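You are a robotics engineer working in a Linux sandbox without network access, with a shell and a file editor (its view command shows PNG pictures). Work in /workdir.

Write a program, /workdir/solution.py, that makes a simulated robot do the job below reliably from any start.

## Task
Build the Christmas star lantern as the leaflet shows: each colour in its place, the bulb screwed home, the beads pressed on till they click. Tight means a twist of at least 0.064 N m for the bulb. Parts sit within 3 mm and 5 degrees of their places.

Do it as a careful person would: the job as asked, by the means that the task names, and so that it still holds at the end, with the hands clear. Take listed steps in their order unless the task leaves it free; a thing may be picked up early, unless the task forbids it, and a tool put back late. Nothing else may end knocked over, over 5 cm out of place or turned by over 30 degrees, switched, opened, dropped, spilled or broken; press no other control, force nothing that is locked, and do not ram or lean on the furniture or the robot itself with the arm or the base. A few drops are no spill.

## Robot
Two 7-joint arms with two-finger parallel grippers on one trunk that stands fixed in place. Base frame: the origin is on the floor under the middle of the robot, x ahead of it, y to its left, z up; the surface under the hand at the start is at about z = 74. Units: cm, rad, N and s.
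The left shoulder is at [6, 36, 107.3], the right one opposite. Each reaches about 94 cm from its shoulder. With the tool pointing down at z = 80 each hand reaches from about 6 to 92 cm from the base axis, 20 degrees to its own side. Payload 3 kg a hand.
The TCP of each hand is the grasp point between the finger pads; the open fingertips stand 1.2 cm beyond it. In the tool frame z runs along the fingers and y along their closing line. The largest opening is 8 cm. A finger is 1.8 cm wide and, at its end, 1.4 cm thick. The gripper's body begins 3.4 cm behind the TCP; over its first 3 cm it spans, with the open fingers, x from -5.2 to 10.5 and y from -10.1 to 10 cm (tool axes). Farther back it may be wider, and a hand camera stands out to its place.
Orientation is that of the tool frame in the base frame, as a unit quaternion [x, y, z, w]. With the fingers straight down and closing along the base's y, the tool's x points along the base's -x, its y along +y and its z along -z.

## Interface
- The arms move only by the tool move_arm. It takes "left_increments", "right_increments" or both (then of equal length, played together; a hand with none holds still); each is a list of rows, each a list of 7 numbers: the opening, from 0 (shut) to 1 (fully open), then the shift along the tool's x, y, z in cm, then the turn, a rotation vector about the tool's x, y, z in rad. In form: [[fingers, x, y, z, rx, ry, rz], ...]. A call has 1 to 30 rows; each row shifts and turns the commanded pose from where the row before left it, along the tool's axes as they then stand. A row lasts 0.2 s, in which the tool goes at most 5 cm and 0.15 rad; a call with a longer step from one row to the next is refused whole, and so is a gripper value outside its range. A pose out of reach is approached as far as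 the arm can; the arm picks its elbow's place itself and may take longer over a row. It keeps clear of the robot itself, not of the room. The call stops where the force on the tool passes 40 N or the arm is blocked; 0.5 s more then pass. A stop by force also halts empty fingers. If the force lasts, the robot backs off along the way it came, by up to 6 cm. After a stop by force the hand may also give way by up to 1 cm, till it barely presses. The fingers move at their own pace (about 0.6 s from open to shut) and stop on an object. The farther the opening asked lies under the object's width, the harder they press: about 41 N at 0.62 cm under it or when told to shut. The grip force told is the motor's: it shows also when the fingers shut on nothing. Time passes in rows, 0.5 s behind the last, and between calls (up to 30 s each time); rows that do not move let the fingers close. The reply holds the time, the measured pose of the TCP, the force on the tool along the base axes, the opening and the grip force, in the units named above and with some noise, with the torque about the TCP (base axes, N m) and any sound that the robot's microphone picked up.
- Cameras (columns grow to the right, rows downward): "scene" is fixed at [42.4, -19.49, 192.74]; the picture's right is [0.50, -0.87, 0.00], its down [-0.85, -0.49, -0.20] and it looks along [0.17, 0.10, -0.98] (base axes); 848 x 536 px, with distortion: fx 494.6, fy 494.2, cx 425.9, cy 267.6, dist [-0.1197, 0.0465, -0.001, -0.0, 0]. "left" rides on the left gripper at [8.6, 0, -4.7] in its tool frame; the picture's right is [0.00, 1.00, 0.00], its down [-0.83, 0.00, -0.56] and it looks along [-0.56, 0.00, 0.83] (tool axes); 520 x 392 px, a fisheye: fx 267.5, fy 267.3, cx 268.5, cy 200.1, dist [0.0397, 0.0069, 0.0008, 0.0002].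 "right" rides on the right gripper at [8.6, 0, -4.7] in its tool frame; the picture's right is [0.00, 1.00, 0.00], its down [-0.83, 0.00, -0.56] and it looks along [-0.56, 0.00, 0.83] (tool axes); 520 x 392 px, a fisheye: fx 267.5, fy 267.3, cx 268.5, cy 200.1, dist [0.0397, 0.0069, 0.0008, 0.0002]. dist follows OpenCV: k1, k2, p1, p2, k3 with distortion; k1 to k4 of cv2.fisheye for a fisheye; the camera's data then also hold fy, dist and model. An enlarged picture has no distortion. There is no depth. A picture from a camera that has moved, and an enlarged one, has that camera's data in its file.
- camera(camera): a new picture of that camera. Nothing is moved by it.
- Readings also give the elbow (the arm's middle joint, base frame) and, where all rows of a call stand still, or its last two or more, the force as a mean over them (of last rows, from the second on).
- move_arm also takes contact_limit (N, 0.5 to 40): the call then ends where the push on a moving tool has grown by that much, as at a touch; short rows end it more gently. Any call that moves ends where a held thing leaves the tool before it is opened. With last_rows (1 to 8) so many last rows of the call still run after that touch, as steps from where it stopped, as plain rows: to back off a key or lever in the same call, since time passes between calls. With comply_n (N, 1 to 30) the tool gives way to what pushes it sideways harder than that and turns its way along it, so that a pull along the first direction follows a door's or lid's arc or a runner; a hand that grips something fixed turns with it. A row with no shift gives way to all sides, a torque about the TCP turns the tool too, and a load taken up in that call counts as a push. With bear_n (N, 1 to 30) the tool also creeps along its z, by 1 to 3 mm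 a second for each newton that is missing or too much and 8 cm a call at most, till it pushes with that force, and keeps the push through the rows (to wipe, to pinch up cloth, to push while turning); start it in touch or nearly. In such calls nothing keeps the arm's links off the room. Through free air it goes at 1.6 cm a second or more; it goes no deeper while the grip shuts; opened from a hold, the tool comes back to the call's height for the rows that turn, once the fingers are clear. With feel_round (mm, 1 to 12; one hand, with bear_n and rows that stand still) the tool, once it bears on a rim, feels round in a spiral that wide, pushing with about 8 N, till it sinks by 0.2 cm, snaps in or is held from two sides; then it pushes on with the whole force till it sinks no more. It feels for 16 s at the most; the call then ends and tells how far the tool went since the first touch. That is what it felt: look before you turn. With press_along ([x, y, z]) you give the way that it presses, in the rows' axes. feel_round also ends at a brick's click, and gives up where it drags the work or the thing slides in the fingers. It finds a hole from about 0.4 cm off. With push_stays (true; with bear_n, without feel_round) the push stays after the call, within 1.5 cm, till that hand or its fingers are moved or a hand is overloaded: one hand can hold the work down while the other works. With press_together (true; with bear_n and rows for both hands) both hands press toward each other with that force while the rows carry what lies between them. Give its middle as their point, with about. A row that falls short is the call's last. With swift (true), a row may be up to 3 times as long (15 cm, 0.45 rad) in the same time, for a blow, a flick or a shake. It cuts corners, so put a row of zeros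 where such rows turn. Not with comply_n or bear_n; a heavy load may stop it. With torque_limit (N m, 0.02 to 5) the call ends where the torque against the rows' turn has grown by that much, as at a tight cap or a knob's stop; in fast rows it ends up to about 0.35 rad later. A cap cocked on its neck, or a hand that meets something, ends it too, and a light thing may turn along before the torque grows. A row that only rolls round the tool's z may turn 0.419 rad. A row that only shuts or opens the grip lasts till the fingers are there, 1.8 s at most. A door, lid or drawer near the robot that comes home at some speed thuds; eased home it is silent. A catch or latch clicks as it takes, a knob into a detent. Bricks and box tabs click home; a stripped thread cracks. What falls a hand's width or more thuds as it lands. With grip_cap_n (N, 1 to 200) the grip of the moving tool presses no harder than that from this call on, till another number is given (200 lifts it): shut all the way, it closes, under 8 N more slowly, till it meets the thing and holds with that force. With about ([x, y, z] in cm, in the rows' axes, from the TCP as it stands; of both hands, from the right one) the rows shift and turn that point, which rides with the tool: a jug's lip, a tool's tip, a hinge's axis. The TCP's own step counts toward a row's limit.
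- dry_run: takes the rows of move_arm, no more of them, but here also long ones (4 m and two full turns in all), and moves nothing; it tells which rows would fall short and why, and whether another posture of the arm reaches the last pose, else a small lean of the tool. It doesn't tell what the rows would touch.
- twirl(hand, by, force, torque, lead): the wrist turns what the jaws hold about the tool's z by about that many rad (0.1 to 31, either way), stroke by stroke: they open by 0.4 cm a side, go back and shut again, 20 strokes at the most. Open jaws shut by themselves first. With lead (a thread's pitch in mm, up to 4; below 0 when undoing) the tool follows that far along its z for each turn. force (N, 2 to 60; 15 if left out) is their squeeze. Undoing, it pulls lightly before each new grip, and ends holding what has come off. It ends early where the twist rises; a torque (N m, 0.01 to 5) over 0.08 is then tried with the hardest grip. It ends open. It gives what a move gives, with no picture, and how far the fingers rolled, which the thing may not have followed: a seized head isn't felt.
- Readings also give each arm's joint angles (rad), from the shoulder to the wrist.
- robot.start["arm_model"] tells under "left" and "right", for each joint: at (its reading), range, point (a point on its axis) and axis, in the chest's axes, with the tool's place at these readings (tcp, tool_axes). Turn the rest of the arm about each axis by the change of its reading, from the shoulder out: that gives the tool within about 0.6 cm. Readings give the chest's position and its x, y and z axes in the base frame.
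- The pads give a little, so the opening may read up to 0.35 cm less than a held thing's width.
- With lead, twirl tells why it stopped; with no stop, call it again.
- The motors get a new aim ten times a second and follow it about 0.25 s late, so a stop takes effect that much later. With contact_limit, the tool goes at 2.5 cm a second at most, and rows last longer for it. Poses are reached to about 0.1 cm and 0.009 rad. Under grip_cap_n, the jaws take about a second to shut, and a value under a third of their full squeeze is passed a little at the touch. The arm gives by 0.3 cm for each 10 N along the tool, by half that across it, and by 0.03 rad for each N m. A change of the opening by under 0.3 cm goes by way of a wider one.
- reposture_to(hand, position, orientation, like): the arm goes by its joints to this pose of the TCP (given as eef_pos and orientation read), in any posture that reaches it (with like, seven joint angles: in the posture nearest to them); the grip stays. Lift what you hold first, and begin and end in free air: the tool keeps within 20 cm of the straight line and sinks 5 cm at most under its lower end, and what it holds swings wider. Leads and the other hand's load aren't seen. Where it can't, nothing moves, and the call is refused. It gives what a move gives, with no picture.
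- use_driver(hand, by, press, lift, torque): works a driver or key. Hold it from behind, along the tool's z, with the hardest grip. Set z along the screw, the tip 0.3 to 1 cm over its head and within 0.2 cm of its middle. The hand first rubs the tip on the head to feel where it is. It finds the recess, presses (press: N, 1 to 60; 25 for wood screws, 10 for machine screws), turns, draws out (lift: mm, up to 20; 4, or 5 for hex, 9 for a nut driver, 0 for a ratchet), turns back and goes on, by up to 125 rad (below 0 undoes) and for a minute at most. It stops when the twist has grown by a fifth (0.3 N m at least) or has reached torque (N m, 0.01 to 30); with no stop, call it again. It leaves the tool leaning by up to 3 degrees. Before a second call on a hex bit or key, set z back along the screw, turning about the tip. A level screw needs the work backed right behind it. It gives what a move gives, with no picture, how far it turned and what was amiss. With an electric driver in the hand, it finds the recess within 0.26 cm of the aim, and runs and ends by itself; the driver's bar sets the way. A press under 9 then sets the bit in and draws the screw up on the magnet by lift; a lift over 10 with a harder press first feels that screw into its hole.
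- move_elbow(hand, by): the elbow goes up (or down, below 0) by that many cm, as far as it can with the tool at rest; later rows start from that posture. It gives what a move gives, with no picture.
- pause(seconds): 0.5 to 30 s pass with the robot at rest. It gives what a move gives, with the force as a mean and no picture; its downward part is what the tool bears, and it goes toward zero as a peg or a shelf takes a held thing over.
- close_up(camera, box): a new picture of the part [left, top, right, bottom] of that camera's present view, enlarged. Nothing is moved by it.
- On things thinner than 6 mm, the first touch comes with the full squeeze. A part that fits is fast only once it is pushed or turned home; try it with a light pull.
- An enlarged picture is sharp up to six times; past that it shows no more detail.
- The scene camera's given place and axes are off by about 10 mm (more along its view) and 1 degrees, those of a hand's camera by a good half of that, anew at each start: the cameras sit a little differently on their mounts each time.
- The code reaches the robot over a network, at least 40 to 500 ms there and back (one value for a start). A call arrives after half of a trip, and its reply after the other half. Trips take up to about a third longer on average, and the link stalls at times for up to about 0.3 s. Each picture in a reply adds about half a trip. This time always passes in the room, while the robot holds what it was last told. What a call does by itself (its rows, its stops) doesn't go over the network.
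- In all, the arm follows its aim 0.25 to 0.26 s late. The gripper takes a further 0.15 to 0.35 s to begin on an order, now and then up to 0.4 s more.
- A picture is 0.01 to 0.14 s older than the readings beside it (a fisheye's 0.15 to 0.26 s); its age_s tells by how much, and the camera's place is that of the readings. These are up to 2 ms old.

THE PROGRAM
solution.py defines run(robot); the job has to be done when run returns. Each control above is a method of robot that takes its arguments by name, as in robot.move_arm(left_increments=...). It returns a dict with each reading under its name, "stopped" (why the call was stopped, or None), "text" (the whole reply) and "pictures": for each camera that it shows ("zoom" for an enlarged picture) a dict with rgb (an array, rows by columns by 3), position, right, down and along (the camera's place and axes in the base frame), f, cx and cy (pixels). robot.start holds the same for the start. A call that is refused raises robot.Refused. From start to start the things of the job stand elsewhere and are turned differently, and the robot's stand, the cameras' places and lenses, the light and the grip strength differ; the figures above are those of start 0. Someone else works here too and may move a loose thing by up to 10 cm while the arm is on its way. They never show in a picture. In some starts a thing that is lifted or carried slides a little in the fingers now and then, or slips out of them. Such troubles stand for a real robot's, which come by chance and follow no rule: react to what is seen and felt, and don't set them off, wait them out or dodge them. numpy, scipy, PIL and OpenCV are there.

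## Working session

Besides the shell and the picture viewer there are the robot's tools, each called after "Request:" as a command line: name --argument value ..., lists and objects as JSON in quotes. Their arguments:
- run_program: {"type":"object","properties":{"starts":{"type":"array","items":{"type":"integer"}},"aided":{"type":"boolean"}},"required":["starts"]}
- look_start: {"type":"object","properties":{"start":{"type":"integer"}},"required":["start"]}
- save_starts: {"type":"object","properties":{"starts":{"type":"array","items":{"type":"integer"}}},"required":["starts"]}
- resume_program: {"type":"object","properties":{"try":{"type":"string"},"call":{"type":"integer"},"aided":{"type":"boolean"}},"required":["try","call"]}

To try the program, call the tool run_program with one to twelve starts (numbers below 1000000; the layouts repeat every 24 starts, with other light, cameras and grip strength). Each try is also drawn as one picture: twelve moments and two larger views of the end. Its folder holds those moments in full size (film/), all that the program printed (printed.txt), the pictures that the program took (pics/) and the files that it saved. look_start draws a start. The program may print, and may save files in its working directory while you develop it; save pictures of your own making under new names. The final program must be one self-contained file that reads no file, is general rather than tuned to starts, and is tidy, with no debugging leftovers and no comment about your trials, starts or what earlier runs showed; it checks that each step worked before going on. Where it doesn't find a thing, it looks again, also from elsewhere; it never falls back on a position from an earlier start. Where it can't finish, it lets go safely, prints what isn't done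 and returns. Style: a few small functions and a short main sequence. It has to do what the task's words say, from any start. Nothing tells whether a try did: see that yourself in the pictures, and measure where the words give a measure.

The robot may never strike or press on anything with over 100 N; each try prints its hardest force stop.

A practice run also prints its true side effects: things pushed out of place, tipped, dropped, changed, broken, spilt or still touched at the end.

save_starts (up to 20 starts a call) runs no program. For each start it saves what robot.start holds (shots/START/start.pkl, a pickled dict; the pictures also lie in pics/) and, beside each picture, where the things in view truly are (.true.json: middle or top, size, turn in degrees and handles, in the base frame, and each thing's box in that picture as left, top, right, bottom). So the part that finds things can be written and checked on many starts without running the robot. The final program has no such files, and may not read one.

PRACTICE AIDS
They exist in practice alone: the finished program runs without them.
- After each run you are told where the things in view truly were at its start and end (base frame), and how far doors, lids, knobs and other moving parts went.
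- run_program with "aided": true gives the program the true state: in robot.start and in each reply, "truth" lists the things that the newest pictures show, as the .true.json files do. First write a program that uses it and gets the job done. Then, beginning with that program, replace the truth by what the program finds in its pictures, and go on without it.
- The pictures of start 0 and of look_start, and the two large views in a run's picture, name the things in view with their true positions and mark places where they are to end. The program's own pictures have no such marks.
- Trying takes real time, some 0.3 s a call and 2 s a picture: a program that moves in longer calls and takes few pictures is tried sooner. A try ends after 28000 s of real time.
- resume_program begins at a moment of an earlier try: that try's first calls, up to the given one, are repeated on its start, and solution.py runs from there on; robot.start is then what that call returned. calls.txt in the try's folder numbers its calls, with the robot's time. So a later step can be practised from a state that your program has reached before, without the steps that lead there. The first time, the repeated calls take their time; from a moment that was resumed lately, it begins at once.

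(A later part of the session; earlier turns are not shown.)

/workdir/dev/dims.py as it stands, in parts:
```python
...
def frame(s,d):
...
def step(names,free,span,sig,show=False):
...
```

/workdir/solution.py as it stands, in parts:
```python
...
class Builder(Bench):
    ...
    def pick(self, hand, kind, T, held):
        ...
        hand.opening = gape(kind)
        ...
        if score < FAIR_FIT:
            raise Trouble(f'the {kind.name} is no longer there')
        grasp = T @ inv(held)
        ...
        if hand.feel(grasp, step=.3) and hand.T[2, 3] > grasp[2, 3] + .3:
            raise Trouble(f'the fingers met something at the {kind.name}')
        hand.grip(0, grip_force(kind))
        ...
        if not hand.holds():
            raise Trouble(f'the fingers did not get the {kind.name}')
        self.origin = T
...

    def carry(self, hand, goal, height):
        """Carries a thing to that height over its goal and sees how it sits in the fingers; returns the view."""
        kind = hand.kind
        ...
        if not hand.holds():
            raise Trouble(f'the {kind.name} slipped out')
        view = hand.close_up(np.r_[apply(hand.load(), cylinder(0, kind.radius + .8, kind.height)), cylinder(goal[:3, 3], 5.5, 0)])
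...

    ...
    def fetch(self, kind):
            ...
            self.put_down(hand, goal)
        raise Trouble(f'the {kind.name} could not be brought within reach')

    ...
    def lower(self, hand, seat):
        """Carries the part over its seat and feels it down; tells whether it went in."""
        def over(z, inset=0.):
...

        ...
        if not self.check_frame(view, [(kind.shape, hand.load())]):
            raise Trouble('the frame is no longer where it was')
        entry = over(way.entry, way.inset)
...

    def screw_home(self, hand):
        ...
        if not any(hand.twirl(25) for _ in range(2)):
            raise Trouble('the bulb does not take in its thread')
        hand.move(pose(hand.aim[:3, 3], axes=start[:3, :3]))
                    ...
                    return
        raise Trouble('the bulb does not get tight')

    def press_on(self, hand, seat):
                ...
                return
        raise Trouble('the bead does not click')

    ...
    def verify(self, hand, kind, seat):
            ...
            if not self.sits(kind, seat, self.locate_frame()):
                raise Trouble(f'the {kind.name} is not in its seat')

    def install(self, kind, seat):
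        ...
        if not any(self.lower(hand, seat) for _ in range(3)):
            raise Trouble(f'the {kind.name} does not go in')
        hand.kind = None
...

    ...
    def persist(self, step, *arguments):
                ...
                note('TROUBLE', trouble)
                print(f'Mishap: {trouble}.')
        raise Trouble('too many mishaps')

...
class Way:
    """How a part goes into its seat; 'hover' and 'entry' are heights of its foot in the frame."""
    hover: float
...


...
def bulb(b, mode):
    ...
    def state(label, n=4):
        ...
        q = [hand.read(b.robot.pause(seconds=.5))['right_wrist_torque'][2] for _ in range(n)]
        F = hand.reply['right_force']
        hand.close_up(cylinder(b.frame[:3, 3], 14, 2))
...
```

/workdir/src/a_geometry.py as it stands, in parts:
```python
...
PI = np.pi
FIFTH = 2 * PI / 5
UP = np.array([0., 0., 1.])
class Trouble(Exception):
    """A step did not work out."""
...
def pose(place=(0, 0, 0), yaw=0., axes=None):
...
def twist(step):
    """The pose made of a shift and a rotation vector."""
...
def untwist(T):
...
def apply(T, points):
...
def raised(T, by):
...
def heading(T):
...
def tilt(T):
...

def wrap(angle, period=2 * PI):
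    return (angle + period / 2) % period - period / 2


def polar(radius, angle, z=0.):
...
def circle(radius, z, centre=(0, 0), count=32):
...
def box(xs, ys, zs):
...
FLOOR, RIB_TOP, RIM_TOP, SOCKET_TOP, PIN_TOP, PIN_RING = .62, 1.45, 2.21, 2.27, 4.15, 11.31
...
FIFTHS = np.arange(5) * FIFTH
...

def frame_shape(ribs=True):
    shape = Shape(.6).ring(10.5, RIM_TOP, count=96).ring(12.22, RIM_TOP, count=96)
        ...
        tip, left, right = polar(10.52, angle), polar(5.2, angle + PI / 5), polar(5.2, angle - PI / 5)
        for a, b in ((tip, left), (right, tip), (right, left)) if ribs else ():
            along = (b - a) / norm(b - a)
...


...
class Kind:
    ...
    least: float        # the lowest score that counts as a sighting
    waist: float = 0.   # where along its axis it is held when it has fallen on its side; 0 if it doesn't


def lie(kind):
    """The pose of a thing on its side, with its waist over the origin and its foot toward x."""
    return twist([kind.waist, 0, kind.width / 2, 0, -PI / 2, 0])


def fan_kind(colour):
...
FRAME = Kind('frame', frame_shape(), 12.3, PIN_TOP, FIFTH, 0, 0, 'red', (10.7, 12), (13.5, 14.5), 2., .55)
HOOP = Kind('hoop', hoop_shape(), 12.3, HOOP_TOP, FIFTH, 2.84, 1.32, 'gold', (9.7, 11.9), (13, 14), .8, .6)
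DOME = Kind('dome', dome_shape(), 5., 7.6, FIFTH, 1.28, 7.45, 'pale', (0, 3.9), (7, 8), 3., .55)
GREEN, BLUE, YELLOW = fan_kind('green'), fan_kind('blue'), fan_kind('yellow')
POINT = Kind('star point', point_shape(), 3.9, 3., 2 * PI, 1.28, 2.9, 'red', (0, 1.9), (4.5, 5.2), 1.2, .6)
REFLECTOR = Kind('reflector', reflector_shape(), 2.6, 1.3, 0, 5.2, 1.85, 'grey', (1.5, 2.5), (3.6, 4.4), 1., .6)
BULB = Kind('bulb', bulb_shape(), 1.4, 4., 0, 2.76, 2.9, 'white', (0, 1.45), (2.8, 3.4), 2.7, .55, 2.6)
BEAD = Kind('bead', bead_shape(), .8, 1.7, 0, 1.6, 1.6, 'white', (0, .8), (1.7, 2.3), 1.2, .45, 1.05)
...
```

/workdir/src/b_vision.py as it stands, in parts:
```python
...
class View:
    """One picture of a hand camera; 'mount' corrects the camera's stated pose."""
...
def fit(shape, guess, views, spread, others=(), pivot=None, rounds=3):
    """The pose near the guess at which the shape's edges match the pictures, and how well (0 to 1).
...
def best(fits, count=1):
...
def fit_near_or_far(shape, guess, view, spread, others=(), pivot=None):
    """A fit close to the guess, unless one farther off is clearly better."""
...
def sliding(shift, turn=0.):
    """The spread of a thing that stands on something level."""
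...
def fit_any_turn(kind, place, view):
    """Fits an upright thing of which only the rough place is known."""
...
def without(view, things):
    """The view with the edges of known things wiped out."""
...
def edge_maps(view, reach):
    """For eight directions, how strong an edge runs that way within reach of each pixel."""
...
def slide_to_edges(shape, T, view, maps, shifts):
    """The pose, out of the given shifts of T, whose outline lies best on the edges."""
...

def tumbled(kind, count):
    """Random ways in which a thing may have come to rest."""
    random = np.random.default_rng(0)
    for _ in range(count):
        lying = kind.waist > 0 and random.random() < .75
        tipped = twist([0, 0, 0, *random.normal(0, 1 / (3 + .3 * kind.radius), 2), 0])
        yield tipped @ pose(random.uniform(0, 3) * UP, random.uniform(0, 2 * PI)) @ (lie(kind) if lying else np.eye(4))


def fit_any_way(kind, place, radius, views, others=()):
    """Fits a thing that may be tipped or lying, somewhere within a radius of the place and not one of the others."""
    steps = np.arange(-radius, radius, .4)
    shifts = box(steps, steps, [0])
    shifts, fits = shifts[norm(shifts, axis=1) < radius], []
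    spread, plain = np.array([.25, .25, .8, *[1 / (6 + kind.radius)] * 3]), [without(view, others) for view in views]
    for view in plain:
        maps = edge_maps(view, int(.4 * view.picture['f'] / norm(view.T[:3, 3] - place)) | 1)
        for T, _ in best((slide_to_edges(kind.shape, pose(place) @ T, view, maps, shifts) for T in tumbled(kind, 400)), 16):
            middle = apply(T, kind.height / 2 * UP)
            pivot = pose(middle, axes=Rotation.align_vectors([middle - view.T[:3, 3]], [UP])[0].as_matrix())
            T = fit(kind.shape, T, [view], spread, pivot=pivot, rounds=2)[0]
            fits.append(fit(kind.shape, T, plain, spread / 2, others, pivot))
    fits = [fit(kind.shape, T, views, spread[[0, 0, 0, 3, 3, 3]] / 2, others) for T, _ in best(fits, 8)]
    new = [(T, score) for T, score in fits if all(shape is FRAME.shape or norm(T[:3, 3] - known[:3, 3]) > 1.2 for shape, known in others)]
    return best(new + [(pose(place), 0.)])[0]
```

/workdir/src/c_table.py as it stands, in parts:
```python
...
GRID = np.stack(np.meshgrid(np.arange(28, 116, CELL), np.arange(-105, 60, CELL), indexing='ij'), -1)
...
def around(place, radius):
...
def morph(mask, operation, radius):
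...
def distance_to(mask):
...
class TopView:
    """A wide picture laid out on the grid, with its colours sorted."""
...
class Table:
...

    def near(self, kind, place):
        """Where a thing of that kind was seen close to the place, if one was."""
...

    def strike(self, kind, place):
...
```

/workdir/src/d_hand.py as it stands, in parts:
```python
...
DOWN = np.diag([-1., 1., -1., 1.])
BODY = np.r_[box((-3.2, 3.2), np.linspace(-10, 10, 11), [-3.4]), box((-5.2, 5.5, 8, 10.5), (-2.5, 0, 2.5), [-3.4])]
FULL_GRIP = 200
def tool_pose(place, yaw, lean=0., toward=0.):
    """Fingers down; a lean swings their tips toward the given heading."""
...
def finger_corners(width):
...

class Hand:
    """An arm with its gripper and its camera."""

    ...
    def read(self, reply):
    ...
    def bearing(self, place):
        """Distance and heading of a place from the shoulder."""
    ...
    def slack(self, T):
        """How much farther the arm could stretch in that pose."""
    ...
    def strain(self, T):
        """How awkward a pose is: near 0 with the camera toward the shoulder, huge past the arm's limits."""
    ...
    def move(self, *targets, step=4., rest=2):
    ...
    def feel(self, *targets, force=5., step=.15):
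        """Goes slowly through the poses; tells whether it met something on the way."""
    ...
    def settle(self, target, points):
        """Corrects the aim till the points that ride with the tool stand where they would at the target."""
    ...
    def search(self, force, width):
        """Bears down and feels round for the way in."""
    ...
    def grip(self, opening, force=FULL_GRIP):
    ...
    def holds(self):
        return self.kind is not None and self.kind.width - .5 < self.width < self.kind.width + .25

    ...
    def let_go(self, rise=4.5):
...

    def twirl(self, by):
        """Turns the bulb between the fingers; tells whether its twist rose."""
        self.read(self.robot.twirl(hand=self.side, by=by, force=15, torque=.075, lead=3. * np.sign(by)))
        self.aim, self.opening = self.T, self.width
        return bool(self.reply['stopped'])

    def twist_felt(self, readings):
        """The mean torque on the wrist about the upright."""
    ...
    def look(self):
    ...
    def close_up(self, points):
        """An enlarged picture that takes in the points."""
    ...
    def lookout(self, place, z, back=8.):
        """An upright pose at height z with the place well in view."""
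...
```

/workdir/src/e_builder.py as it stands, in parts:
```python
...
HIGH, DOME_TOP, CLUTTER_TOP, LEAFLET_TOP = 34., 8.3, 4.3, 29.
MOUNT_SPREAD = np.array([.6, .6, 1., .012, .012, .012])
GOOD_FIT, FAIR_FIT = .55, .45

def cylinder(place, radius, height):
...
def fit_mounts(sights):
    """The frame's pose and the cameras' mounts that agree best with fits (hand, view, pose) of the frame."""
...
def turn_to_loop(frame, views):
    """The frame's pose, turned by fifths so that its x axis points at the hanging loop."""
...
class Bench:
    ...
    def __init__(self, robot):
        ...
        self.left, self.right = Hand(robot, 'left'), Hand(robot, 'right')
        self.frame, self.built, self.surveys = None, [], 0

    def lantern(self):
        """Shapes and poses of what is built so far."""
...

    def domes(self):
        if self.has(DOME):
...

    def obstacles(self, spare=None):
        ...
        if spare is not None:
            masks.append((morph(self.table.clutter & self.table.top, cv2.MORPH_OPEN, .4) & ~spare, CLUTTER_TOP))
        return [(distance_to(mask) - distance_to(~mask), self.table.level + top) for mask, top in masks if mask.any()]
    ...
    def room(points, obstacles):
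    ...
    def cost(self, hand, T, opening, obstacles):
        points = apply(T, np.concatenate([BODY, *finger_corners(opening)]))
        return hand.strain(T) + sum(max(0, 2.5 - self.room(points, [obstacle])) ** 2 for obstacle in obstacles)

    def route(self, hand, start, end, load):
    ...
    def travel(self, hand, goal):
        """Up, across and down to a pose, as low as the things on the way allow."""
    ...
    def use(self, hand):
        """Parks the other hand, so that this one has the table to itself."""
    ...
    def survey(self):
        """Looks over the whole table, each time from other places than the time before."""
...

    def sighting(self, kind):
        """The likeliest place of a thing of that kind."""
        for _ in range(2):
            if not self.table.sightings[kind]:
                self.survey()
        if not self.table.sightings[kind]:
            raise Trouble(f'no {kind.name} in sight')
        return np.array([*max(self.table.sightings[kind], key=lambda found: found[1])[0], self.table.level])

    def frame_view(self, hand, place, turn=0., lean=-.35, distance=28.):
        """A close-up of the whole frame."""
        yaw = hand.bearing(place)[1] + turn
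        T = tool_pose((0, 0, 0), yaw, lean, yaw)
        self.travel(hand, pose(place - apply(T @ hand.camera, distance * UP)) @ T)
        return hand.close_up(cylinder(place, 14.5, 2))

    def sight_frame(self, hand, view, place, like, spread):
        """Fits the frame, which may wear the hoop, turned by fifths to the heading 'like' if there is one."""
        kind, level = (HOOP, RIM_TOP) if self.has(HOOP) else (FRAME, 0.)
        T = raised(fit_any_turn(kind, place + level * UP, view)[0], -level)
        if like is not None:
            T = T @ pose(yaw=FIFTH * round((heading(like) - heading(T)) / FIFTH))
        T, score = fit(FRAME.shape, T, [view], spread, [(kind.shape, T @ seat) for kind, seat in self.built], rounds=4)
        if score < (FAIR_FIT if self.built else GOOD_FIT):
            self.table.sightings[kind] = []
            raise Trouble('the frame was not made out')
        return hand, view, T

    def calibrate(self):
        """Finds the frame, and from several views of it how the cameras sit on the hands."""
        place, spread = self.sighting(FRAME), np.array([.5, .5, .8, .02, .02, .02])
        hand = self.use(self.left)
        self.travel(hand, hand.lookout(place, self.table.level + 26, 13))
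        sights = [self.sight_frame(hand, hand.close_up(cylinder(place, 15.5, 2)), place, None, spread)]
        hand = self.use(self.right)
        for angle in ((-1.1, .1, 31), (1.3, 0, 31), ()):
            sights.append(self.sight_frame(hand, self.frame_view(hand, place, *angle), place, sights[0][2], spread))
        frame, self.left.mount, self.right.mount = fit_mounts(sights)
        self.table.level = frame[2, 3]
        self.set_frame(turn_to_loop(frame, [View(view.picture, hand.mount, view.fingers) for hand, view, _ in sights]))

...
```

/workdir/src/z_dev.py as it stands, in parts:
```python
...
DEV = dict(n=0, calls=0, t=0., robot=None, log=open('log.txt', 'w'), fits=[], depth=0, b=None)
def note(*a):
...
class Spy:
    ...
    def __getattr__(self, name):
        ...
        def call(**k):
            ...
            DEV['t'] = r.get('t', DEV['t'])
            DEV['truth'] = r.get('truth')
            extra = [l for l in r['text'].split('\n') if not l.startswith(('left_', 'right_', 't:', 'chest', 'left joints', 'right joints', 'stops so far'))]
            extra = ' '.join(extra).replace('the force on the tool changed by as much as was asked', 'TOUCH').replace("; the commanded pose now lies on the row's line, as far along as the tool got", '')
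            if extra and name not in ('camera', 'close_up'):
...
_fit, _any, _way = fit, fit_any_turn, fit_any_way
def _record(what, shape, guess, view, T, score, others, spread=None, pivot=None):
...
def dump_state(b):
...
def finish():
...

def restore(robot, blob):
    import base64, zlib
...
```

View /tmp/m.png

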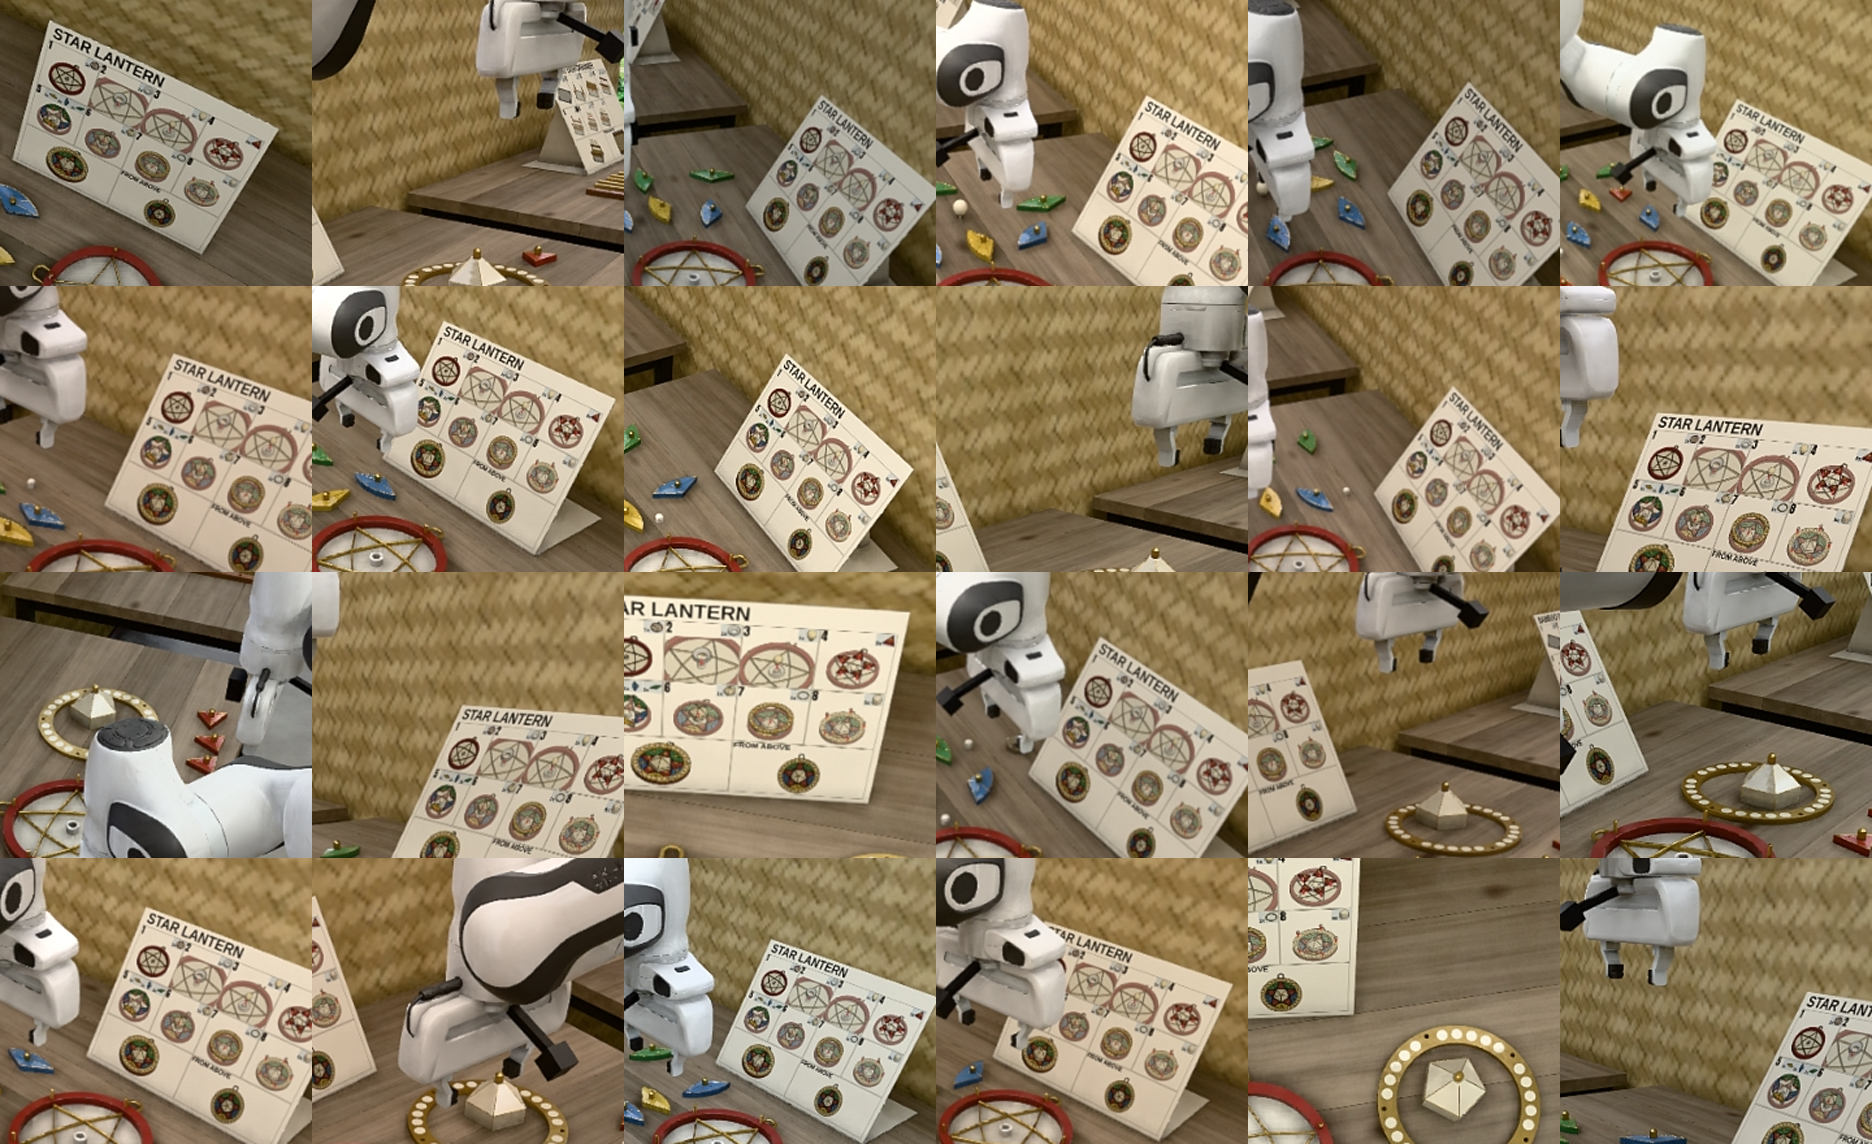

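```bash
cd /workdir && cp -r src /tmp/src_old && python3 - <<'EOF'
import re
def sub(path, old, new, count=1):
    s=open(path).read()
    assert s.count(old)>=1, (path, old)
    open(path,'w').write(s.replace(old,new) if count==0 else s.replace(old,new,count))

A='src/a_geometry.py'
sub(A,"2.84, 1.32, 'gold'","2.84, 1.45, 'gold'")
sub(A,'''    waist: float = 0.   # where along its axis it is held when it has fallen on its side; 0 if it doesn't


def lie(kind):
    """The pose of a thing on its side, with its waist over the origin and its foot toward x."""
    return twist([kind.waist, 0, kind.width / 2, 0, -PI / 2, 0])
''','''    waist: float = 0.   # where along its axis it is held once it has toppled; 0 if it does not topple

    def middle(self, T):
        return apply(T, self.waist * UP)
''')
sub(A,'''def frame_shape(ribs=True):''','''def frame_shape():''')
sub(A,''' (right, left)) if ribs else ():''',''' (right, left)):''')
sub(A,'''def wrap(angle''','''def foot_heading(T):
    """Which way the foot of a toppled thing points."""
    return np.arctan2(-T[1, 2], -T[0, 2])


def wrap(angle''')

B='src/b_vision.py'
s=open(B).read()
s=s[:s.index('def tumbled')]+'''def tumbled(kind, count):
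    """Random ways in which a thing may have come to rest over the origin."""
    random, on_side = np.random.default_rng(0), twist([kind.waist, 0, kind.width / 2, 0, -PI / 2, 0])
    for _ in range(count):
        tipped = twist([0, 0, 0, *random.normal(0, 1 / (3 + .3 * kind.radius), 2), 0])
        T = tipped @ pose(random.uniform(0, 3) * UP, random.uniform(0, 2 * PI))
        yield T @ on_side if kind.waist and random.random() < .75 else T


def fit_any_way(kind, places, views, others):
    """Fits a thing that may be tipped or toppled, over one of the places, and is none of the others."""
    centre, fits, plain = places.mean(0), [], [without(view, others) for view in views]
    spread = np.array([.25, .25, .8, *[1 / (6 + kind.radius)] * 3])
    for view in plain:
        maps = edge_maps(view, int(.4 * view.picture['f'] / norm(view.T[:3, 3] - centre)) | 1)
        tries = (slide_to_edges(kind.shape, pose(centre) @ T, view, maps, places - centre) for T in tumbled(kind, 400))
        for T, _ in best(tries, 16):
            middle = apply(T, kind.height / 2 * UP)
            pivot = pose(middle, axes=Rotation.align_vectors([middle - view.T[:3, 3]], [UP])[0].as_matrix())
            T = fit(kind.shape, T, [view], spread, pivot=pivot, rounds=2)[0]
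            fits.append(fit(kind.shape, T, plain, spread / 2, others, pivot))
    fits = [fit(kind.shape, T, views, spread[[0, 0, 0, 3, 3, 3]] / 2, others) for T, _ in best(fits, 8)]
    twins = [T[:3, 3] for shape, T in others if shape is kind.shape]
    return best((T, score * all(norm(T[:3, 3] - twin) > 1.2 for twin in twins)) for T, score in fits)[0]
'''
open(B,'w').write(s)

D='src/d_hand.py'
sub(D,"return self.kind is not None and self.kind.width - .5 < self.width < self.kind.width + .25","return self.kind is not None and abs(self.width - self.kind.width) < .5")
sub(D,'''    def twirl(self, by):
        """Turns the bulb between the fingers; tells whether its twist rose."""
        self.read(self.robot.twirl(hand=self.side, by=by, force=15, torque=.075, lead=3. * np.sign(by)))
''','''    def twirl(self, force):
        """Turns the bulb between the fingers; tells whether its twist rose."""
        self.read(self.robot.twirl(hand=self.side, by=25, force=force, torque=.075, lead=3.))
''')
sub(D,'''class Hand:''','''def finger_surface(width):
    half = box((-.9, 0, .9), width / 2 + np.array([0, .7, 1.4]), (1.2, .3, -.6))
    return np.r_[half, half * [1, -1, 1]]


class Hand:''')

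E='src/e_builder.py'
sub(E,"GOOD_FIT, FAIR_FIT = .55, .45","SURE_FIT, GOOD_FIT, FAIR_FIT, FAINT_FIT = .64, .55, .45, .35\nNEARBY = 2.")
sub(E,"        self.frame, self.built, self.surveys = None, [], 0\n",
"""        self.frame, self.surveys = None, 0
        self.built = [(FRAME, pose())]      # kinds, with their seats in the frame
        self.leads = []                     # places and radii where the part being worked on may have come to rest
""")
sub(E,'''    def domes(self):''','''    def landmark(self):
        """The kind and seat of what shows best where the lantern stands."""
        return [(kind, seat) for kind, seat in self.built if kind in (FRAME, HOOP)][-1]

    def domes(self):''')
sub(E,'''            masks.append((morph(self.table.clutter & self.table.top, cv2.MORPH_OPEN, .4) & ~spare, CLUTTER_TOP))''',
'''            masks.append((self.table.occupied() & self.table.top & ~spare, CLUTTER_TOP))''')
sub(E,'''        points = apply(T, np.concatenate([BODY, *finger_corners(opening)]))
        return hand.strain(T) + sum(max(0, 2.5 - self.room(points, [obstacle])) ** 2 for obstacle in obstacles)
''','''        """How bad a tool pose is: awkward for the arm, close to an obstacle or in the table."""
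        points = apply(T, np.concatenate([BODY, *finger_corners(opening)]))
        tight = sum(max(0, 2.5 - self.room(points, [obstacle])) ** 2 for obstacle in obstacles)
        return hand.strain(T) + tight + 10 * max(0, self.table.level - points[:, 2].min())
''')
s=open(E).read()
s=s[:s.index('    def sighting(self, kind):')]+'''    def sighting(self, kind):
        """The likeliest place of a thing of that kind, if one can be seen."""
        for _ in range(2):
            if not self.table.sightings[kind]:
                self.survey()
        places = [np.array([*place, self.table.level]) for place, _ in best(self.table.sightings[kind])]
        return places[0] if places else None

    def frame_view(self, hand, place, turn=0., lean=-.35, distance=28.):
        """A close-up of the whole frame."""
        yaw = hand.bearing(place)[1] + turn
        T = tool_pose((0, 0, 0), yaw, lean, yaw)
        self.travel(hand, pose(place - apply(T @ hand.camera, distance * UP)) @ T)
        return hand.close_up(cylinder(place, 14.5, 2))

    def spot_frame(self):
        place = self.sighting(self.landmark()[0])
        if place is None:
            raise Trouble('the frame is not in sight')
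        return place

    def sight_frame(self, hand, view, place, like, spread):
        """Fits the frame near a place, turned by fifths to the heading 'like' if there is one."""
        kind, seat = self.landmark()
        T = fit_any_turn(kind, place + seat[:3, 3], view)[0] @ inv(seat)
        if like is not None:
            T = T @ pose(yaw=FIFTH * round((heading(like) - heading(T)) / FIFTH))
        others = [(part.shape, T @ own) for part, own in self.built if part is not kind]
        T, score = fit(kind.shape, T @ seat, [view], spread, others, rounds=4)
        if score < (FAIR_FIT if others else GOOD_FIT):
            self.table.sightings[kind] = []
            raise Trouble('the frame was not made out')
        return hand, view, T @ inv(seat)

    def calibrate(self):
        """Finds the frame, and from several views of it how the cameras sit on the hands."""
        place, spread = self.spot_frame(), np.array([.5, .5, .8, .02, .02, .02])
        hand = self.use(self.left)
        self.travel(hand, hand.lookout(place, self.table.level + 26, 13))
        sights = [self.sight_frame(hand, hand.close_up(cylinder(place, 15.5, 2)), place, None, spread)]
        hand = self.use(self.right)
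        for angle in ((-1.1, .1, 31), (1.3, 0, 31), ()):
            sights.append(self.sight_frame(hand, self.frame_view(hand, place, *angle), place, sights[0][2], spread))
        frame, self.left.mount, self.right.mount = fit_mounts(sights)
        self.table.level = frame[2, 3]
        self.set_frame(turn_to_loop(frame, [View(view.picture, hand.mount, view.fingers) for hand, view, _ in sights]))

    def set_frame(self, T):
        self.frame, self.table.lantern = T, around(T[:2, 3], 13.2)

    def check_frame(self, view, others=(), play=.1):
        """Follows a small shift of the frame; tells whether it was found."""
        kind, seat = self.landmark()
        others = [*others, *(thing for thing in self.lantern() if thing[0] is not kind.shape)]
        T, score = fit(kind.shape, self.frame @ seat, [view], sliding(play, .08 * play), others)
        if score > FAIR_FIT:
            self.set_frame(T @ inv(seat))
        return score > FAIR_FIT

    def locate_frame(self):
        """Measures the frame from above, after a search if it has been moved."""
        if self.check_frame(self.frame_view(self.use(self.right), self.frame[:3, 3]), play=.4):
            return
        self.table.lantern[:] = False
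        self.survey()
        place, hand = self.spot_frame(), self.use(self.right)
        views = [self.frame_view(hand, place, *angle) for angle in ((1.3, 0, 31), ())]
        self.set_frame(turn_to_loop(self.sight_frame(hand, views[1], place, self.frame, sliding(.2, .02))[2], views))

    def look_over(self, place, height, aside=0.):
        """Brings the handier hand to where it has the place in view; returns that hand."""
        right, left = self.right.bearing(place)[0], self.left.bearing(place)[0]
        hand, obstacles = self.use(self.right if right < max(77.5, left) else self.left), self.obstacles()
        place = place + polar(aside, hand.bearing(place)[1] + PI / 2)
        poses = [hand.lookout(place, self.table.level + height, back) for back in (6, 9, 12, 15)]
        self.travel(hand, min(poses, key=lambda T: round(self.cost(hand, T, 8, obstacles), 1)))
        return hand

    def inspect(self, kind, place):
        """Measures a thing that was sighted at a place; returns the hand over it and its pose, if it is there."""
        hand = self.look_over(place, 18 + kind.radius)
        self.table.note([hand.look()])
        place = self.table.near(kind, place)
        if place is None:
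            return None
        T, score = fit_any_turn(kind, place, hand.close_up(cylinder(place, kind.radius + 1.2, kind.height)))
        if score > SURE_FIT:
            return hand, T
        self.table.strike(kind, place)
        return self.hunt(kind, place, NEARBY) if score > FAINT_FIT else None

    def hunt(self, kind, place, radius):
        """Like inspect, for a thing that may lie any way, anywhere within the radius and on other things."""
        views, region = [], around(place, radius)
        for aside in (-6, 6):
            hand = self.look_over(place, 16 + kind.radius + .7 * radius, aside)
            views.append(hand.close_up(cylinder(place, radius + kind.radius + 1, kind.height + 2)))
        if kind in FANS:
            region &= TopView(hand.look(), self.table.level, self.table.top).colours[kind.colour]
        spots = GRID[::2, ::2][region[::2, ::2]]
        if not len(spots):
            return None
        if norm(place - self.frame[:3, 3]) < 1:
            self.check_frame(views[1], play=.3)
        T, score = fit_any_way(kind, np.insert(spots, 2, self.table.level, axis=1), views, self.lantern())
        place = np.array([*kind.middle(T)[:2], self.table.level])
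        if radius > NEARBY:
            return self.hunt(kind, place, NEARBY) if score > FAINT_FIT else None
        if score < GOOD_FIT:
            return None
        self.leads.insert(0, (place, NEARBY))
        return hand, T

    def find(self, kind):
        """Goes and measures a loose thing of that kind; returns the hand that is over it and its pose."""
        for _ in range(8):
            if self.leads:
                found = self.hunt(kind, *self.leads.pop(0))
            elif (place := self.sighting(kind)) is not None:
                found = self.inspect(kind, place)
            else:
                self.leads = [(self.frame[:3, 3], 17.)]
                break
            if found:
                return found
        raise Trouble(f'no {kind.name} was made out')
'''
open(E,'w').write(s)
sub(A,"GREEN, BLUE, YELLOW = fan_kind('green'), fan_kind('blue'), fan_kind('yellow')","FANS = GREEN, BLUE, YELLOW = fan_kind('green'), fan_kind('blue'), fan_kind('yellow')")
sub('src/c_table.py','''    def near(self, kind, place):''','''    def occupied(self):
        return morph(self.clutter, cv2.MORPH_OPEN, .4)

    def near(self, kind, place):''')
EOF
cat > src/f_build.py <<'EOF'


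# ---------------------------------------------------------------- handling the parts

TURNS = np.arange(0, 2 * PI, PI / 18)
HELD_SPREAD = np.array([.25, .06, .25, .02, .1, .08])
TOPPLED = .8


def gape(kind):
    return kind.width + 1.7


def grasps(hand, kind, T):
    """Tool poses in which a thing can be taken from its top; a leaning one if it is too far for that."""
    if kind is HOOP:
        spots = [fifth + side * PI / 10 for fifth in FIFTHS for side in (-1, 1)]
        return [T @ tool_pose(polar(10.8, spot, kind.hold), spot + side * PI / 2) for spot in spots for side in (-1, 1)]
    place = apply(T, kind.hold * UP)
    upright = [T @ tool_pose(kind.hold * UP, yaw) for yaw in TURNS]
    if hand.slack(upright[0]) > 2:
        return upright
    outward = hand.bearing(place)[1]
    leaning = [tool_pose(place + .35 * lean * UP, outward + PI, lean, outward) for lean in np.arange(.1, .81, .1)]
    return [next((grasp for grasp in leaning if hand.slack(grasp) > 2), leaning[-1])]


def waist_grasps(kind, T):
    """Tool poses in which a bulb or bead can be taken however it lies."""
    turns = (0, PI) if kind is BULB and tilt(T) > .3 else TURNS[::3]
    return [tool_pose(kind.middle(T) + polar(shift, yaw, .65), yaw, lean, yaw)
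            for yaw in foot_heading(T) + turns for shift in (0, -.5, .5) for lean in (0, -.35, .35)]


def intrusion(points, things):
    """How deep the points lie in the solids of the things, or in a margin round them."""
    return sum((.3 - (apply(inv(T), points) @ planes[:, :3].T + planes[:, 3]).max(1)).clip(0).sum()
               for shape, T in things for planes in shape.solids)


class Handler(Bench):
    """Takes parts and brings them to where they are wanted."""

    refuge = None       # where on the table the part in hand goes if something is amiss

    def plan(self, hand, kind, T, grips, goals):
        """The handiest of the grasps (as the thing's pose in the tool) and the goal that goes with it."""
        here, there = self.obstacles(around(T[:2, 3], kind.radius + .8) | self.table.lantern), self.obstacles()
        options, surface = [], np.r_[BODY, finger_surface(gape(kind))]
        for grasp in grips:
            held = inv(grasp) @ T
            askew = abs(held[1, 2]) + tilt(grasp @ DOWN) + abs(kind.middle(held)[0]) / 2
            taking = askew + self.cost(hand, grasp, gape(kind), here) + intrusion(apply(grasp, surface), self.lantern())
            options += [(taking + self.cost(hand, goal @ inv(held), gape(kind), there), held, goal) for goal in goals]
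        return min(options, key=lambda option: option[0])[1:]

    def stands(self, T):
        """Whether a thing stands upright on the table itself."""
        return tilt(T) < .06 and T[2, 3] < self.table.level + .35

    def pick(self, hand, kind, T, held):
        """Takes a thing that is at about T, after a last look from close by."""
        hand.opening = gape(kind)
        self.travel(hand, raised(T @ inv(held), 4.5))
        view = hand.close_up(cylinder(kind.middle(T) - kind.waist * UP, kind.radius + 1.5, kind.height))
        spread = sliding(.2, .04 * bool(kind.period)) if self.stands(T) else np.array([.2, .2, .15, .05, .05, .05])
        T, score = fit(kind.shape, T, [view], spread, self.lantern())
        if score < FAIR_FIT:
            raise Trouble(f'the {kind.name} is no longer there')
        grasp = T @ inv(held)
        hand.move(raised(grasp, kind.height - kind.hold + 1.8))
        if hand.feel(grasp, step=.3) and hand.T[2, 3] > grasp[2, 3] + .3:
            raise Trouble(f'the fingers met something at the {kind.name}')
        hand.grip(0, BULB_GRIP if kind is BULB else FULL_GRIP)
        held = inv(hand.T) @ T
        off_centre = 0 if kind is HOOP else apply(held, inv(held)[2, 3] * UP)[1]
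        hand.kind, hand.held = kind, pose((0, -off_centre, 0)) @ held
        if not hand.holds() or hand.T[2, 3] > grasp[2, 3] + .5:
            raise Trouble(f'the fingers did not get the {kind.name}')
        self.leads = []
        self.table.strike(kind, T[:2, 3])

    def carry(self, hand, goal, height):
        """Carries a thing to that height over its goal and sees how it sits in the fingers; returns the view."""
        kind = hand.kind
        self.travel(hand, raised(goal, height) @ inv(hand.held))
        if not hand.holds():
            raise Trouble(f'the {kind.name} slipped out')
        load = apply(hand.load(), cylinder(0, kind.radius + .8, kind.height))
        view = hand.close_up(np.r_[load, cylinder(goal[:3, 3], 5.5, 0)])
        spread = HELD_SPREAD * [1, 1, 1, 1, 1, bool(kind.period)]
        T, score = fit_near_or_far(kind.shape, hand.load(), view, spread, pivot=hand.T)
        if score > FAINT_FIT:
            hand.held = inv(hand.T) @ T
        return view

    def put_down(self, hand):
        """Sets the thing in hand on its refuge and notes it there."""
        kind, goal = hand.kind, self.refuge
        self.carry(hand, goal, 2.2)
        hand.feel(raised(goal, -.2) @ inv(hand.held), force=2.5, step=.1)
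        if self.stands(goal):
            self.table.sightings[kind].append((goal[:2, 3], 2.))
        else:
            self.leads = [(kind.middle(goal) - kind.width / 2 * UP, NEARBY)]
        hand.let_go()

    def free_place(self, room, least=0., most=74., hands=None):
        """A bare place with room round it, between those distances from the shoulders of the hands."""
        bare = distance_to(~self.table.top | self.table.occupied() | self.table.lantern | (self.table.slant > 1))
        reach = np.max([norm(GRID - hand.shoulder[:2], axis=-1) for hand in hands], axis=0)
        merit = np.minimum(bare, room) - .02 * reach - np.abs(reach - reach.clip(least, most)) - (GRID[..., 0] < 42) * 9
        return np.array([*GRID.reshape(-1, 2)[merit.argmax()], self.table.level])

    def setting_aside(self, hand, kind, T):
        """Grasps and goals that stand a thing on a free place."""
        place = self.free_place(kind.radius + 4, hands=(self.left, self.right))
        grips = waist_grasps(kind, T) if kind.waist and not self.stands(T) else grasps(hand, kind, T)
        return grips, [pose(place, heading(T) + turn) for turn in TURNS[::3]]

    def laying_out(self, hand, kind, T):
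        """Grasps and a goal that lay a toppled thing where there is room to stand it up, its foot pointing away."""
        place = self.free_place(11, 61, 72, {hand, self.right}) + kind.width / 2 * UP
        return waist_grasps(kind, T), [pose(place, self.right.bearing(place)[1] - foot_heading(T)) @ pose(-kind.middle(T)) @ T]

    def standing_up(self, hand, kind, T):
        """A grasp that leans one way, and an upright goal at which the hand leans the other way."""
        place, foot = self.free_place(11, 48, 55, [hand]), foot_heading(T)
        return [tool_pose(kind.middle(T) + .85 * UP, foot, .6, foot)], [pose(place, heading(T) + hand.bearing(place)[1] - foot)]

    def fetch(self, kind, seat):
        """Finds a part and gets it to stand where the right hand can take it; None if it is in its seat."""
        way = None
        for _ in range(5):
            hand, T = self.find(kind)
            if self.is_seated(kind, seat, T, kind in FASTENED):
                return None
            within_reach = any(hand.slack(grasp) > 1.9 and tilt(grasp @ DOWN) < .1 for grasp in grasps(hand, kind, T))
            if hand is self.right and within_reach and self.stands(T):
                return T
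            if not kind.waist or tilt(T) < TOPPLED:
                way = self.setting_aside
            else:
                way = self.standing_up if way == self.laying_out and hand is self.right else self.laying_out
            held, self.refuge = self.plan(hand, kind, T, *way(hand, kind, T))
            self.pick(hand, kind, T, held)
            self.put_down(hand)
        raise Trouble(f'the {kind.name} could not be brought within reach')

    def is_seated(self, kind, seat, T, loosely=False):
        off = inv(self.frame @ seat) @ T
        askew = max(tilt(off), abs(wrap(heading(off), kind.period)) if kind.period else 0)
        if loosely:
            return norm(off[:2, 3]) < .5 and off[2, 3] < 1.3 and askew < .3
        return norm(off[:2, 3]) < FITTINGS[kind].play and abs(off[2, 3]) < .22 and askew < .07

    def empty_hands(self):
        """Puts down what a hand holds, and notes where to look for what one has lost."""
        for hand in (self.left, self.right):
            hand.aim = hand.T
            if hand.holds():
                self.put_down(hand)
            elif hand.kind:
                place = np.array([*hand.load()[:2, 3], self.table.level])
                over_frame = norm(place - self.frame[:3, 3]) < 19
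                self.leads = [(self.frame[:3, 3], 13.5)] * int(over_frame) + [(place, 7.)]
                hand.let_go()
                self.survey()
            elif hand.opening == 0:
                hand.let_go()


# ---------------------------------------------------------------- building

@dataclass
class Fitting:
    """How a part goes into its seat; 'hover' and 'entry' are heights of its foot in the frame."""
    hover: float
    entry: float
    short: float = .3       # it is in when it stands less than this over its seat
    end: float = -.1        # how far over its seat it is guided
    inset: float = 0.       # it passes the rim this much nearer the middle
    play: float = .28       # how far to the side it may seem to sit


FITTINGS = {REFLECTOR: Fitting(3.4, 2.6, .5, .3), BULB: Fitting(3.6, 2.6, 1.05), POINT: Fitting(4.2, 2.4),
            **dict.fromkeys(FANS, Fitting(4.6, 2.5, inset=.2)),
            DOME: Fitting(6.2, 2.2), HOOP: Fitting(5.2, 4.5, play=1.), BEAD: Fitting(5.2, 4.5, .5, -.2)}
FASTENED = BULB, BEAD
BULB_GRIP, TIGHT, ATTEMPTS = 16, .1, 5
STEPS = [(REFLECTOR, pose(FLOOR * UP)), (BULB, pose(UP)),
         *((POINT, pose(polar(6.12, turn, FLOOR), turn)) for turn in FIFTHS),
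         *((kind, pose(polar(7.745, turn, FLOOR), turn))
           for kind, turn in zip((GREEN, BLUE, YELLOW, BLUE, GREEN), FIFTHS + FIFTH / 2)),
         (DOME, pose(FLOOR * UP, FIFTH / 2)), (HOOP, pose(2.28 * UP)),
         *((BEAD, pose(polar(PIN_RING, turn, 3.2))) for turn in FIFTHS)]


class Builder(Handler):
    """Puts the parts into the frame with the right hand."""

    shaken = False      # whether the frame may have shifted since it was last seen

    def shortfall(self, seat):
        off = untwist(inv(self.frame @ seat) @ self.right.load())
        note('  off', off)
        return off[2]

    def lower(self, seat):
        """Carries the part over its seat and feels it down; tells whether it went in."""
        def over(z, inset=0.):
            return self.frame @ seat @ pose((-inset, 0, z - seat[2, 3])) @ inv(hand.held)

        hand, kind = self.right, self.right.kind
        way = FITTINGS[kind]
        view = self.carry(hand, self.frame @ seat, way.hover - seat[2, 3])
        if not self.check_frame(view, [(kind.shape, hand.load())]):
            raise Trouble('the frame is no longer where it was')
        entry = over(way.entry, way.inset)
        hand.move(over(way.hover, way.inset), raised(entry, .5), step=1.5, rest=1)
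        if hand.feel(entry):
            return False
        hand.settle(entry, apply(hand.held, circle(min(kind.radius, 2), 0, count=8)))
        self.shortfall(seat)
        fix = hand.aim @ inv(entry)
        path = [over(1.75, way.inset), over(1.6, .03)] * bool(way.inset) + [over(seat[2, 3] + way.end)]
        hand.feel(*(fix @ T for T in path), step=.1)
        if self.shortfall(seat) > way.short:
            hand.search(8, 2.5)
        return self.shortfall(seat) < way.short and hand.holds()

    def insert(self, kind, seat, T):
        """Takes a part from the table and sets it into its seat, whichever way round is handiest."""
        hand = self.right
        turns = np.arange(0, 2 * PI - .01, kind.period) if kind.period else TURNS
        held, goal = self.plan(hand, kind, T, grasps(hand, kind, T), [self.frame @ seat @ pose(yaw=turn) for turn in turns])
        seat, self.refuge, hand.clicked = inv(self.frame) @ goal, T, False
        self.pick(hand, kind, T, held)
        if not any(self.lower(seat) for _ in range(3)):
            raise Trouble(f'the {kind.name} does not go in')

    def take_in_place(self, kind, seat):
        """Takes hold again of a part that stands in its seat."""
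        T = raised(self.frame @ seat, .2)
        self.pick(self.right, kind, T, self.plan(self.right, kind, T, grasps(self.right, kind, T), [T])[0])

    def screw_home(self):
        """Twirls the bulb in, then twists on, bearing down so that the frame stays, till it is tight."""
        hand, axes = self.right, self.right.aim[:3, :3]
        if not any(hand.twirl(BULB_GRIP) for _ in range(3)):
            raise Trouble('the bulb does not take in its thread')
        start = pose(hand.aim[:3, 3], axes=axes)
        for _ in range(4):
            hand.move(start)
            idle = hand.twist_felt(5)
            hand.grip(0, BULB_GRIP)
            hand.move(raised(start, -.15))
            hand.move(*(raised(start, -.15 - .01 * k) @ pose(yaw=.025 * k) for k in range(1, 29)))
            felt = hand.twist_felt(5) - idle
            note('  twist', felt, idle, hand.reply['right_force'])
            if felt > TIGHT:
                return
            hand.grip(gape(BULB))
        raise Trouble('the bulb does not get tight')

    def press_on(self, seat):
        for force in (12., 25.):
            self.right.feel(raised(self.right.aim, -max(0, self.shortfall(seat)) - force / 25), force=force, step=.1)
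            note('  clicked', self.right.clicked)
            if self.right.clicked:
                return
        raise Trouble('the bead does not click')

    def sits(self, kind, seat, view):
        """Tells whether the view shows the part in its seat."""
        self.check_frame(view, [(kind.shape, self.frame @ seat)], .2)
        spread = np.array([.2, .2, .3, .08, .08, .04 * bool(kind.period)])
        T, score = fit_near_or_far(kind.shape, self.frame @ seat, view, spread, self.lantern())
        note(f'sits {kind.name} {score:.2f} {untwist(inv(self.frame @ seat) @ T)}')
        return score > FAIR_FIT and self.is_seated(kind, seat, T)

    def verify(self, kind, seat):
        hand, place = self.right, apply(self.frame, seat[:3, 3])
        if not (self.sits(kind, seat, hand.close_up(cylinder(place, max(6.5, kind.radius + 1), kind.height)))
                or self.sits(kind, seat, self.frame_view(hand, self.frame[:3, 3]))):
            raise Trouble(f'the {kind.name} is not in its seat')

    def install(self, kind, seat):
        """One step of the leaflet."""
        self.empty_hands()
        T = self.fetch(kind, seat)
        if self.shaken:
            self.locate_frame()
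        if T is not None:
            self.insert(kind, seat, T)
        elif kind in FASTENED:
            self.take_in_place(kind, seat)
        self.right.kind, self.leads = None, [(self.frame[:3, 3], 13.5)]
        if kind is BULB:
            self.screw_home()
        if kind is BEAD:
            self.press_on(seat)
        self.right.let_go()
        self.verify(kind, seat)
        self.built.append((kind, seat))
        self.leads, self.shaken = [], kind in (BULB, HOOP)

    def persist(self, step, *arguments):
        """Does a step, again and again if mishaps get in its way; tells whether it was done."""
        for _ in range(ATTEMPTS):
            try:
                step(*arguments)
                return True
            except (Trouble, self.robot.Refused) as trouble:
                note('TROUBLE', trouble)
                print(f'Mishap: {trouble}.')
                self.shaken = True
        return False

    def withdraw(self):
        self.empty_hands()
        self.use(self.left)
        self.use(self.right)
EOF
python3 - <<'EOF'
s=open('/workdir/src/z_dev.py').read()
s=s.replace('''def fit_any_way(kind, place, radius, views, others=()):
    DEV['depth'] += 1
    T, score = _way(kind, place, radius, views, others)
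    DEV['depth'] -= 1
    for view in views:
        _record('way', kind.shape, pose(place), view, T, score, others, radius)
    note('  tilt', tilt(T))
''','''def fit_any_way(kind, places, views, others):
    DEV['depth'] += 1
    t0 = time.process_time()
    T, score = _way(kind, places, views, others)
    DEV['depth'] -= 1
    for view in views:
        _record('way', kind.shape, pose(places.mean(0)), view, T, score, others, places)
    note('  tilt %.2f, %d places, %.0f s' % (tilt(T), len(places), time.process_time() - t0), truth_of(kind))
''')
s=s[:s.index('def restore')]+'''def truth_of(kind):
    return [(t['centre'], t['tilt']) for t in DEV.get('seen') or () if kind.name.endswith(t['name']) or t['name'].endswith(kind.name)]


def fumble(b, kind, seat, where, z=5.3, lean=0.):
    """Takes a part, lets it fall at where() and then installs it with the recovery."""
    note('===== fumble', kind.name)

    def take():
        b.empty_hands()
        T = b.fetch(kind, seat)
        hand, place = b.right, where()
        held, goal = b.plan(hand, kind, T, grasps(hand, kind, T), [pose(place, heading(T) + t) for t in TURNS[::3]])
        b.refuge = T
        b.pick(hand, kind, T, held)
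        b.travel(hand, raised(goal, z) @ inv(hand.held))
        if lean:
            yaw = heading(hand.aim @ DOWN)
            hand.move(tool_pose(hand.aim[:3, 3], yaw, lean, yaw))
        hand.grip(hand.width + 2.5)
        note('DROPPED', kind.name, place.round(1))
    b.persist(take)
    b.shaken = True
    note('RESULT', kind.name, b.persist(b.install, kind, seat))
'''
s=s.replace("            DEV['truth'] = r.get('truth')\n","            DEV['truth'] = r.get('truth')\n            DEV['seen'] = r.get('truth') or DEV.get('seen')\n")
open('/workdir/src/z_dev.py','w').write(s)
EOF
cat > dev/main_full.py <<'EOF'


def run(robot):
    b = Builder(Spy(robot))
    try:
        if b.persist(b.calibrate):
            note('frame', untwist(b.frame), untwist(b.left.mount), untwist(b.right.mount))
            for kind, seat in STEPS:
                dump_state(b)
                note('=====', kind.name)
                if not b.persist(b.install, kind, seat):
                    break
        b.persist(b.withdraw)
        print('BUILT', len(b.built) - 1, 'of', len(STEPS), DEV['t'])
        if b.frame is not None:
            b.locate_frame()
    except Exception:
        note(traceback.format_exc())
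        print(traceback.format_exc()[-300:])
    finish()
EOF
dev/mk.sh dev/main_full.py
```

```text
1559 /workdir/solution.py
```

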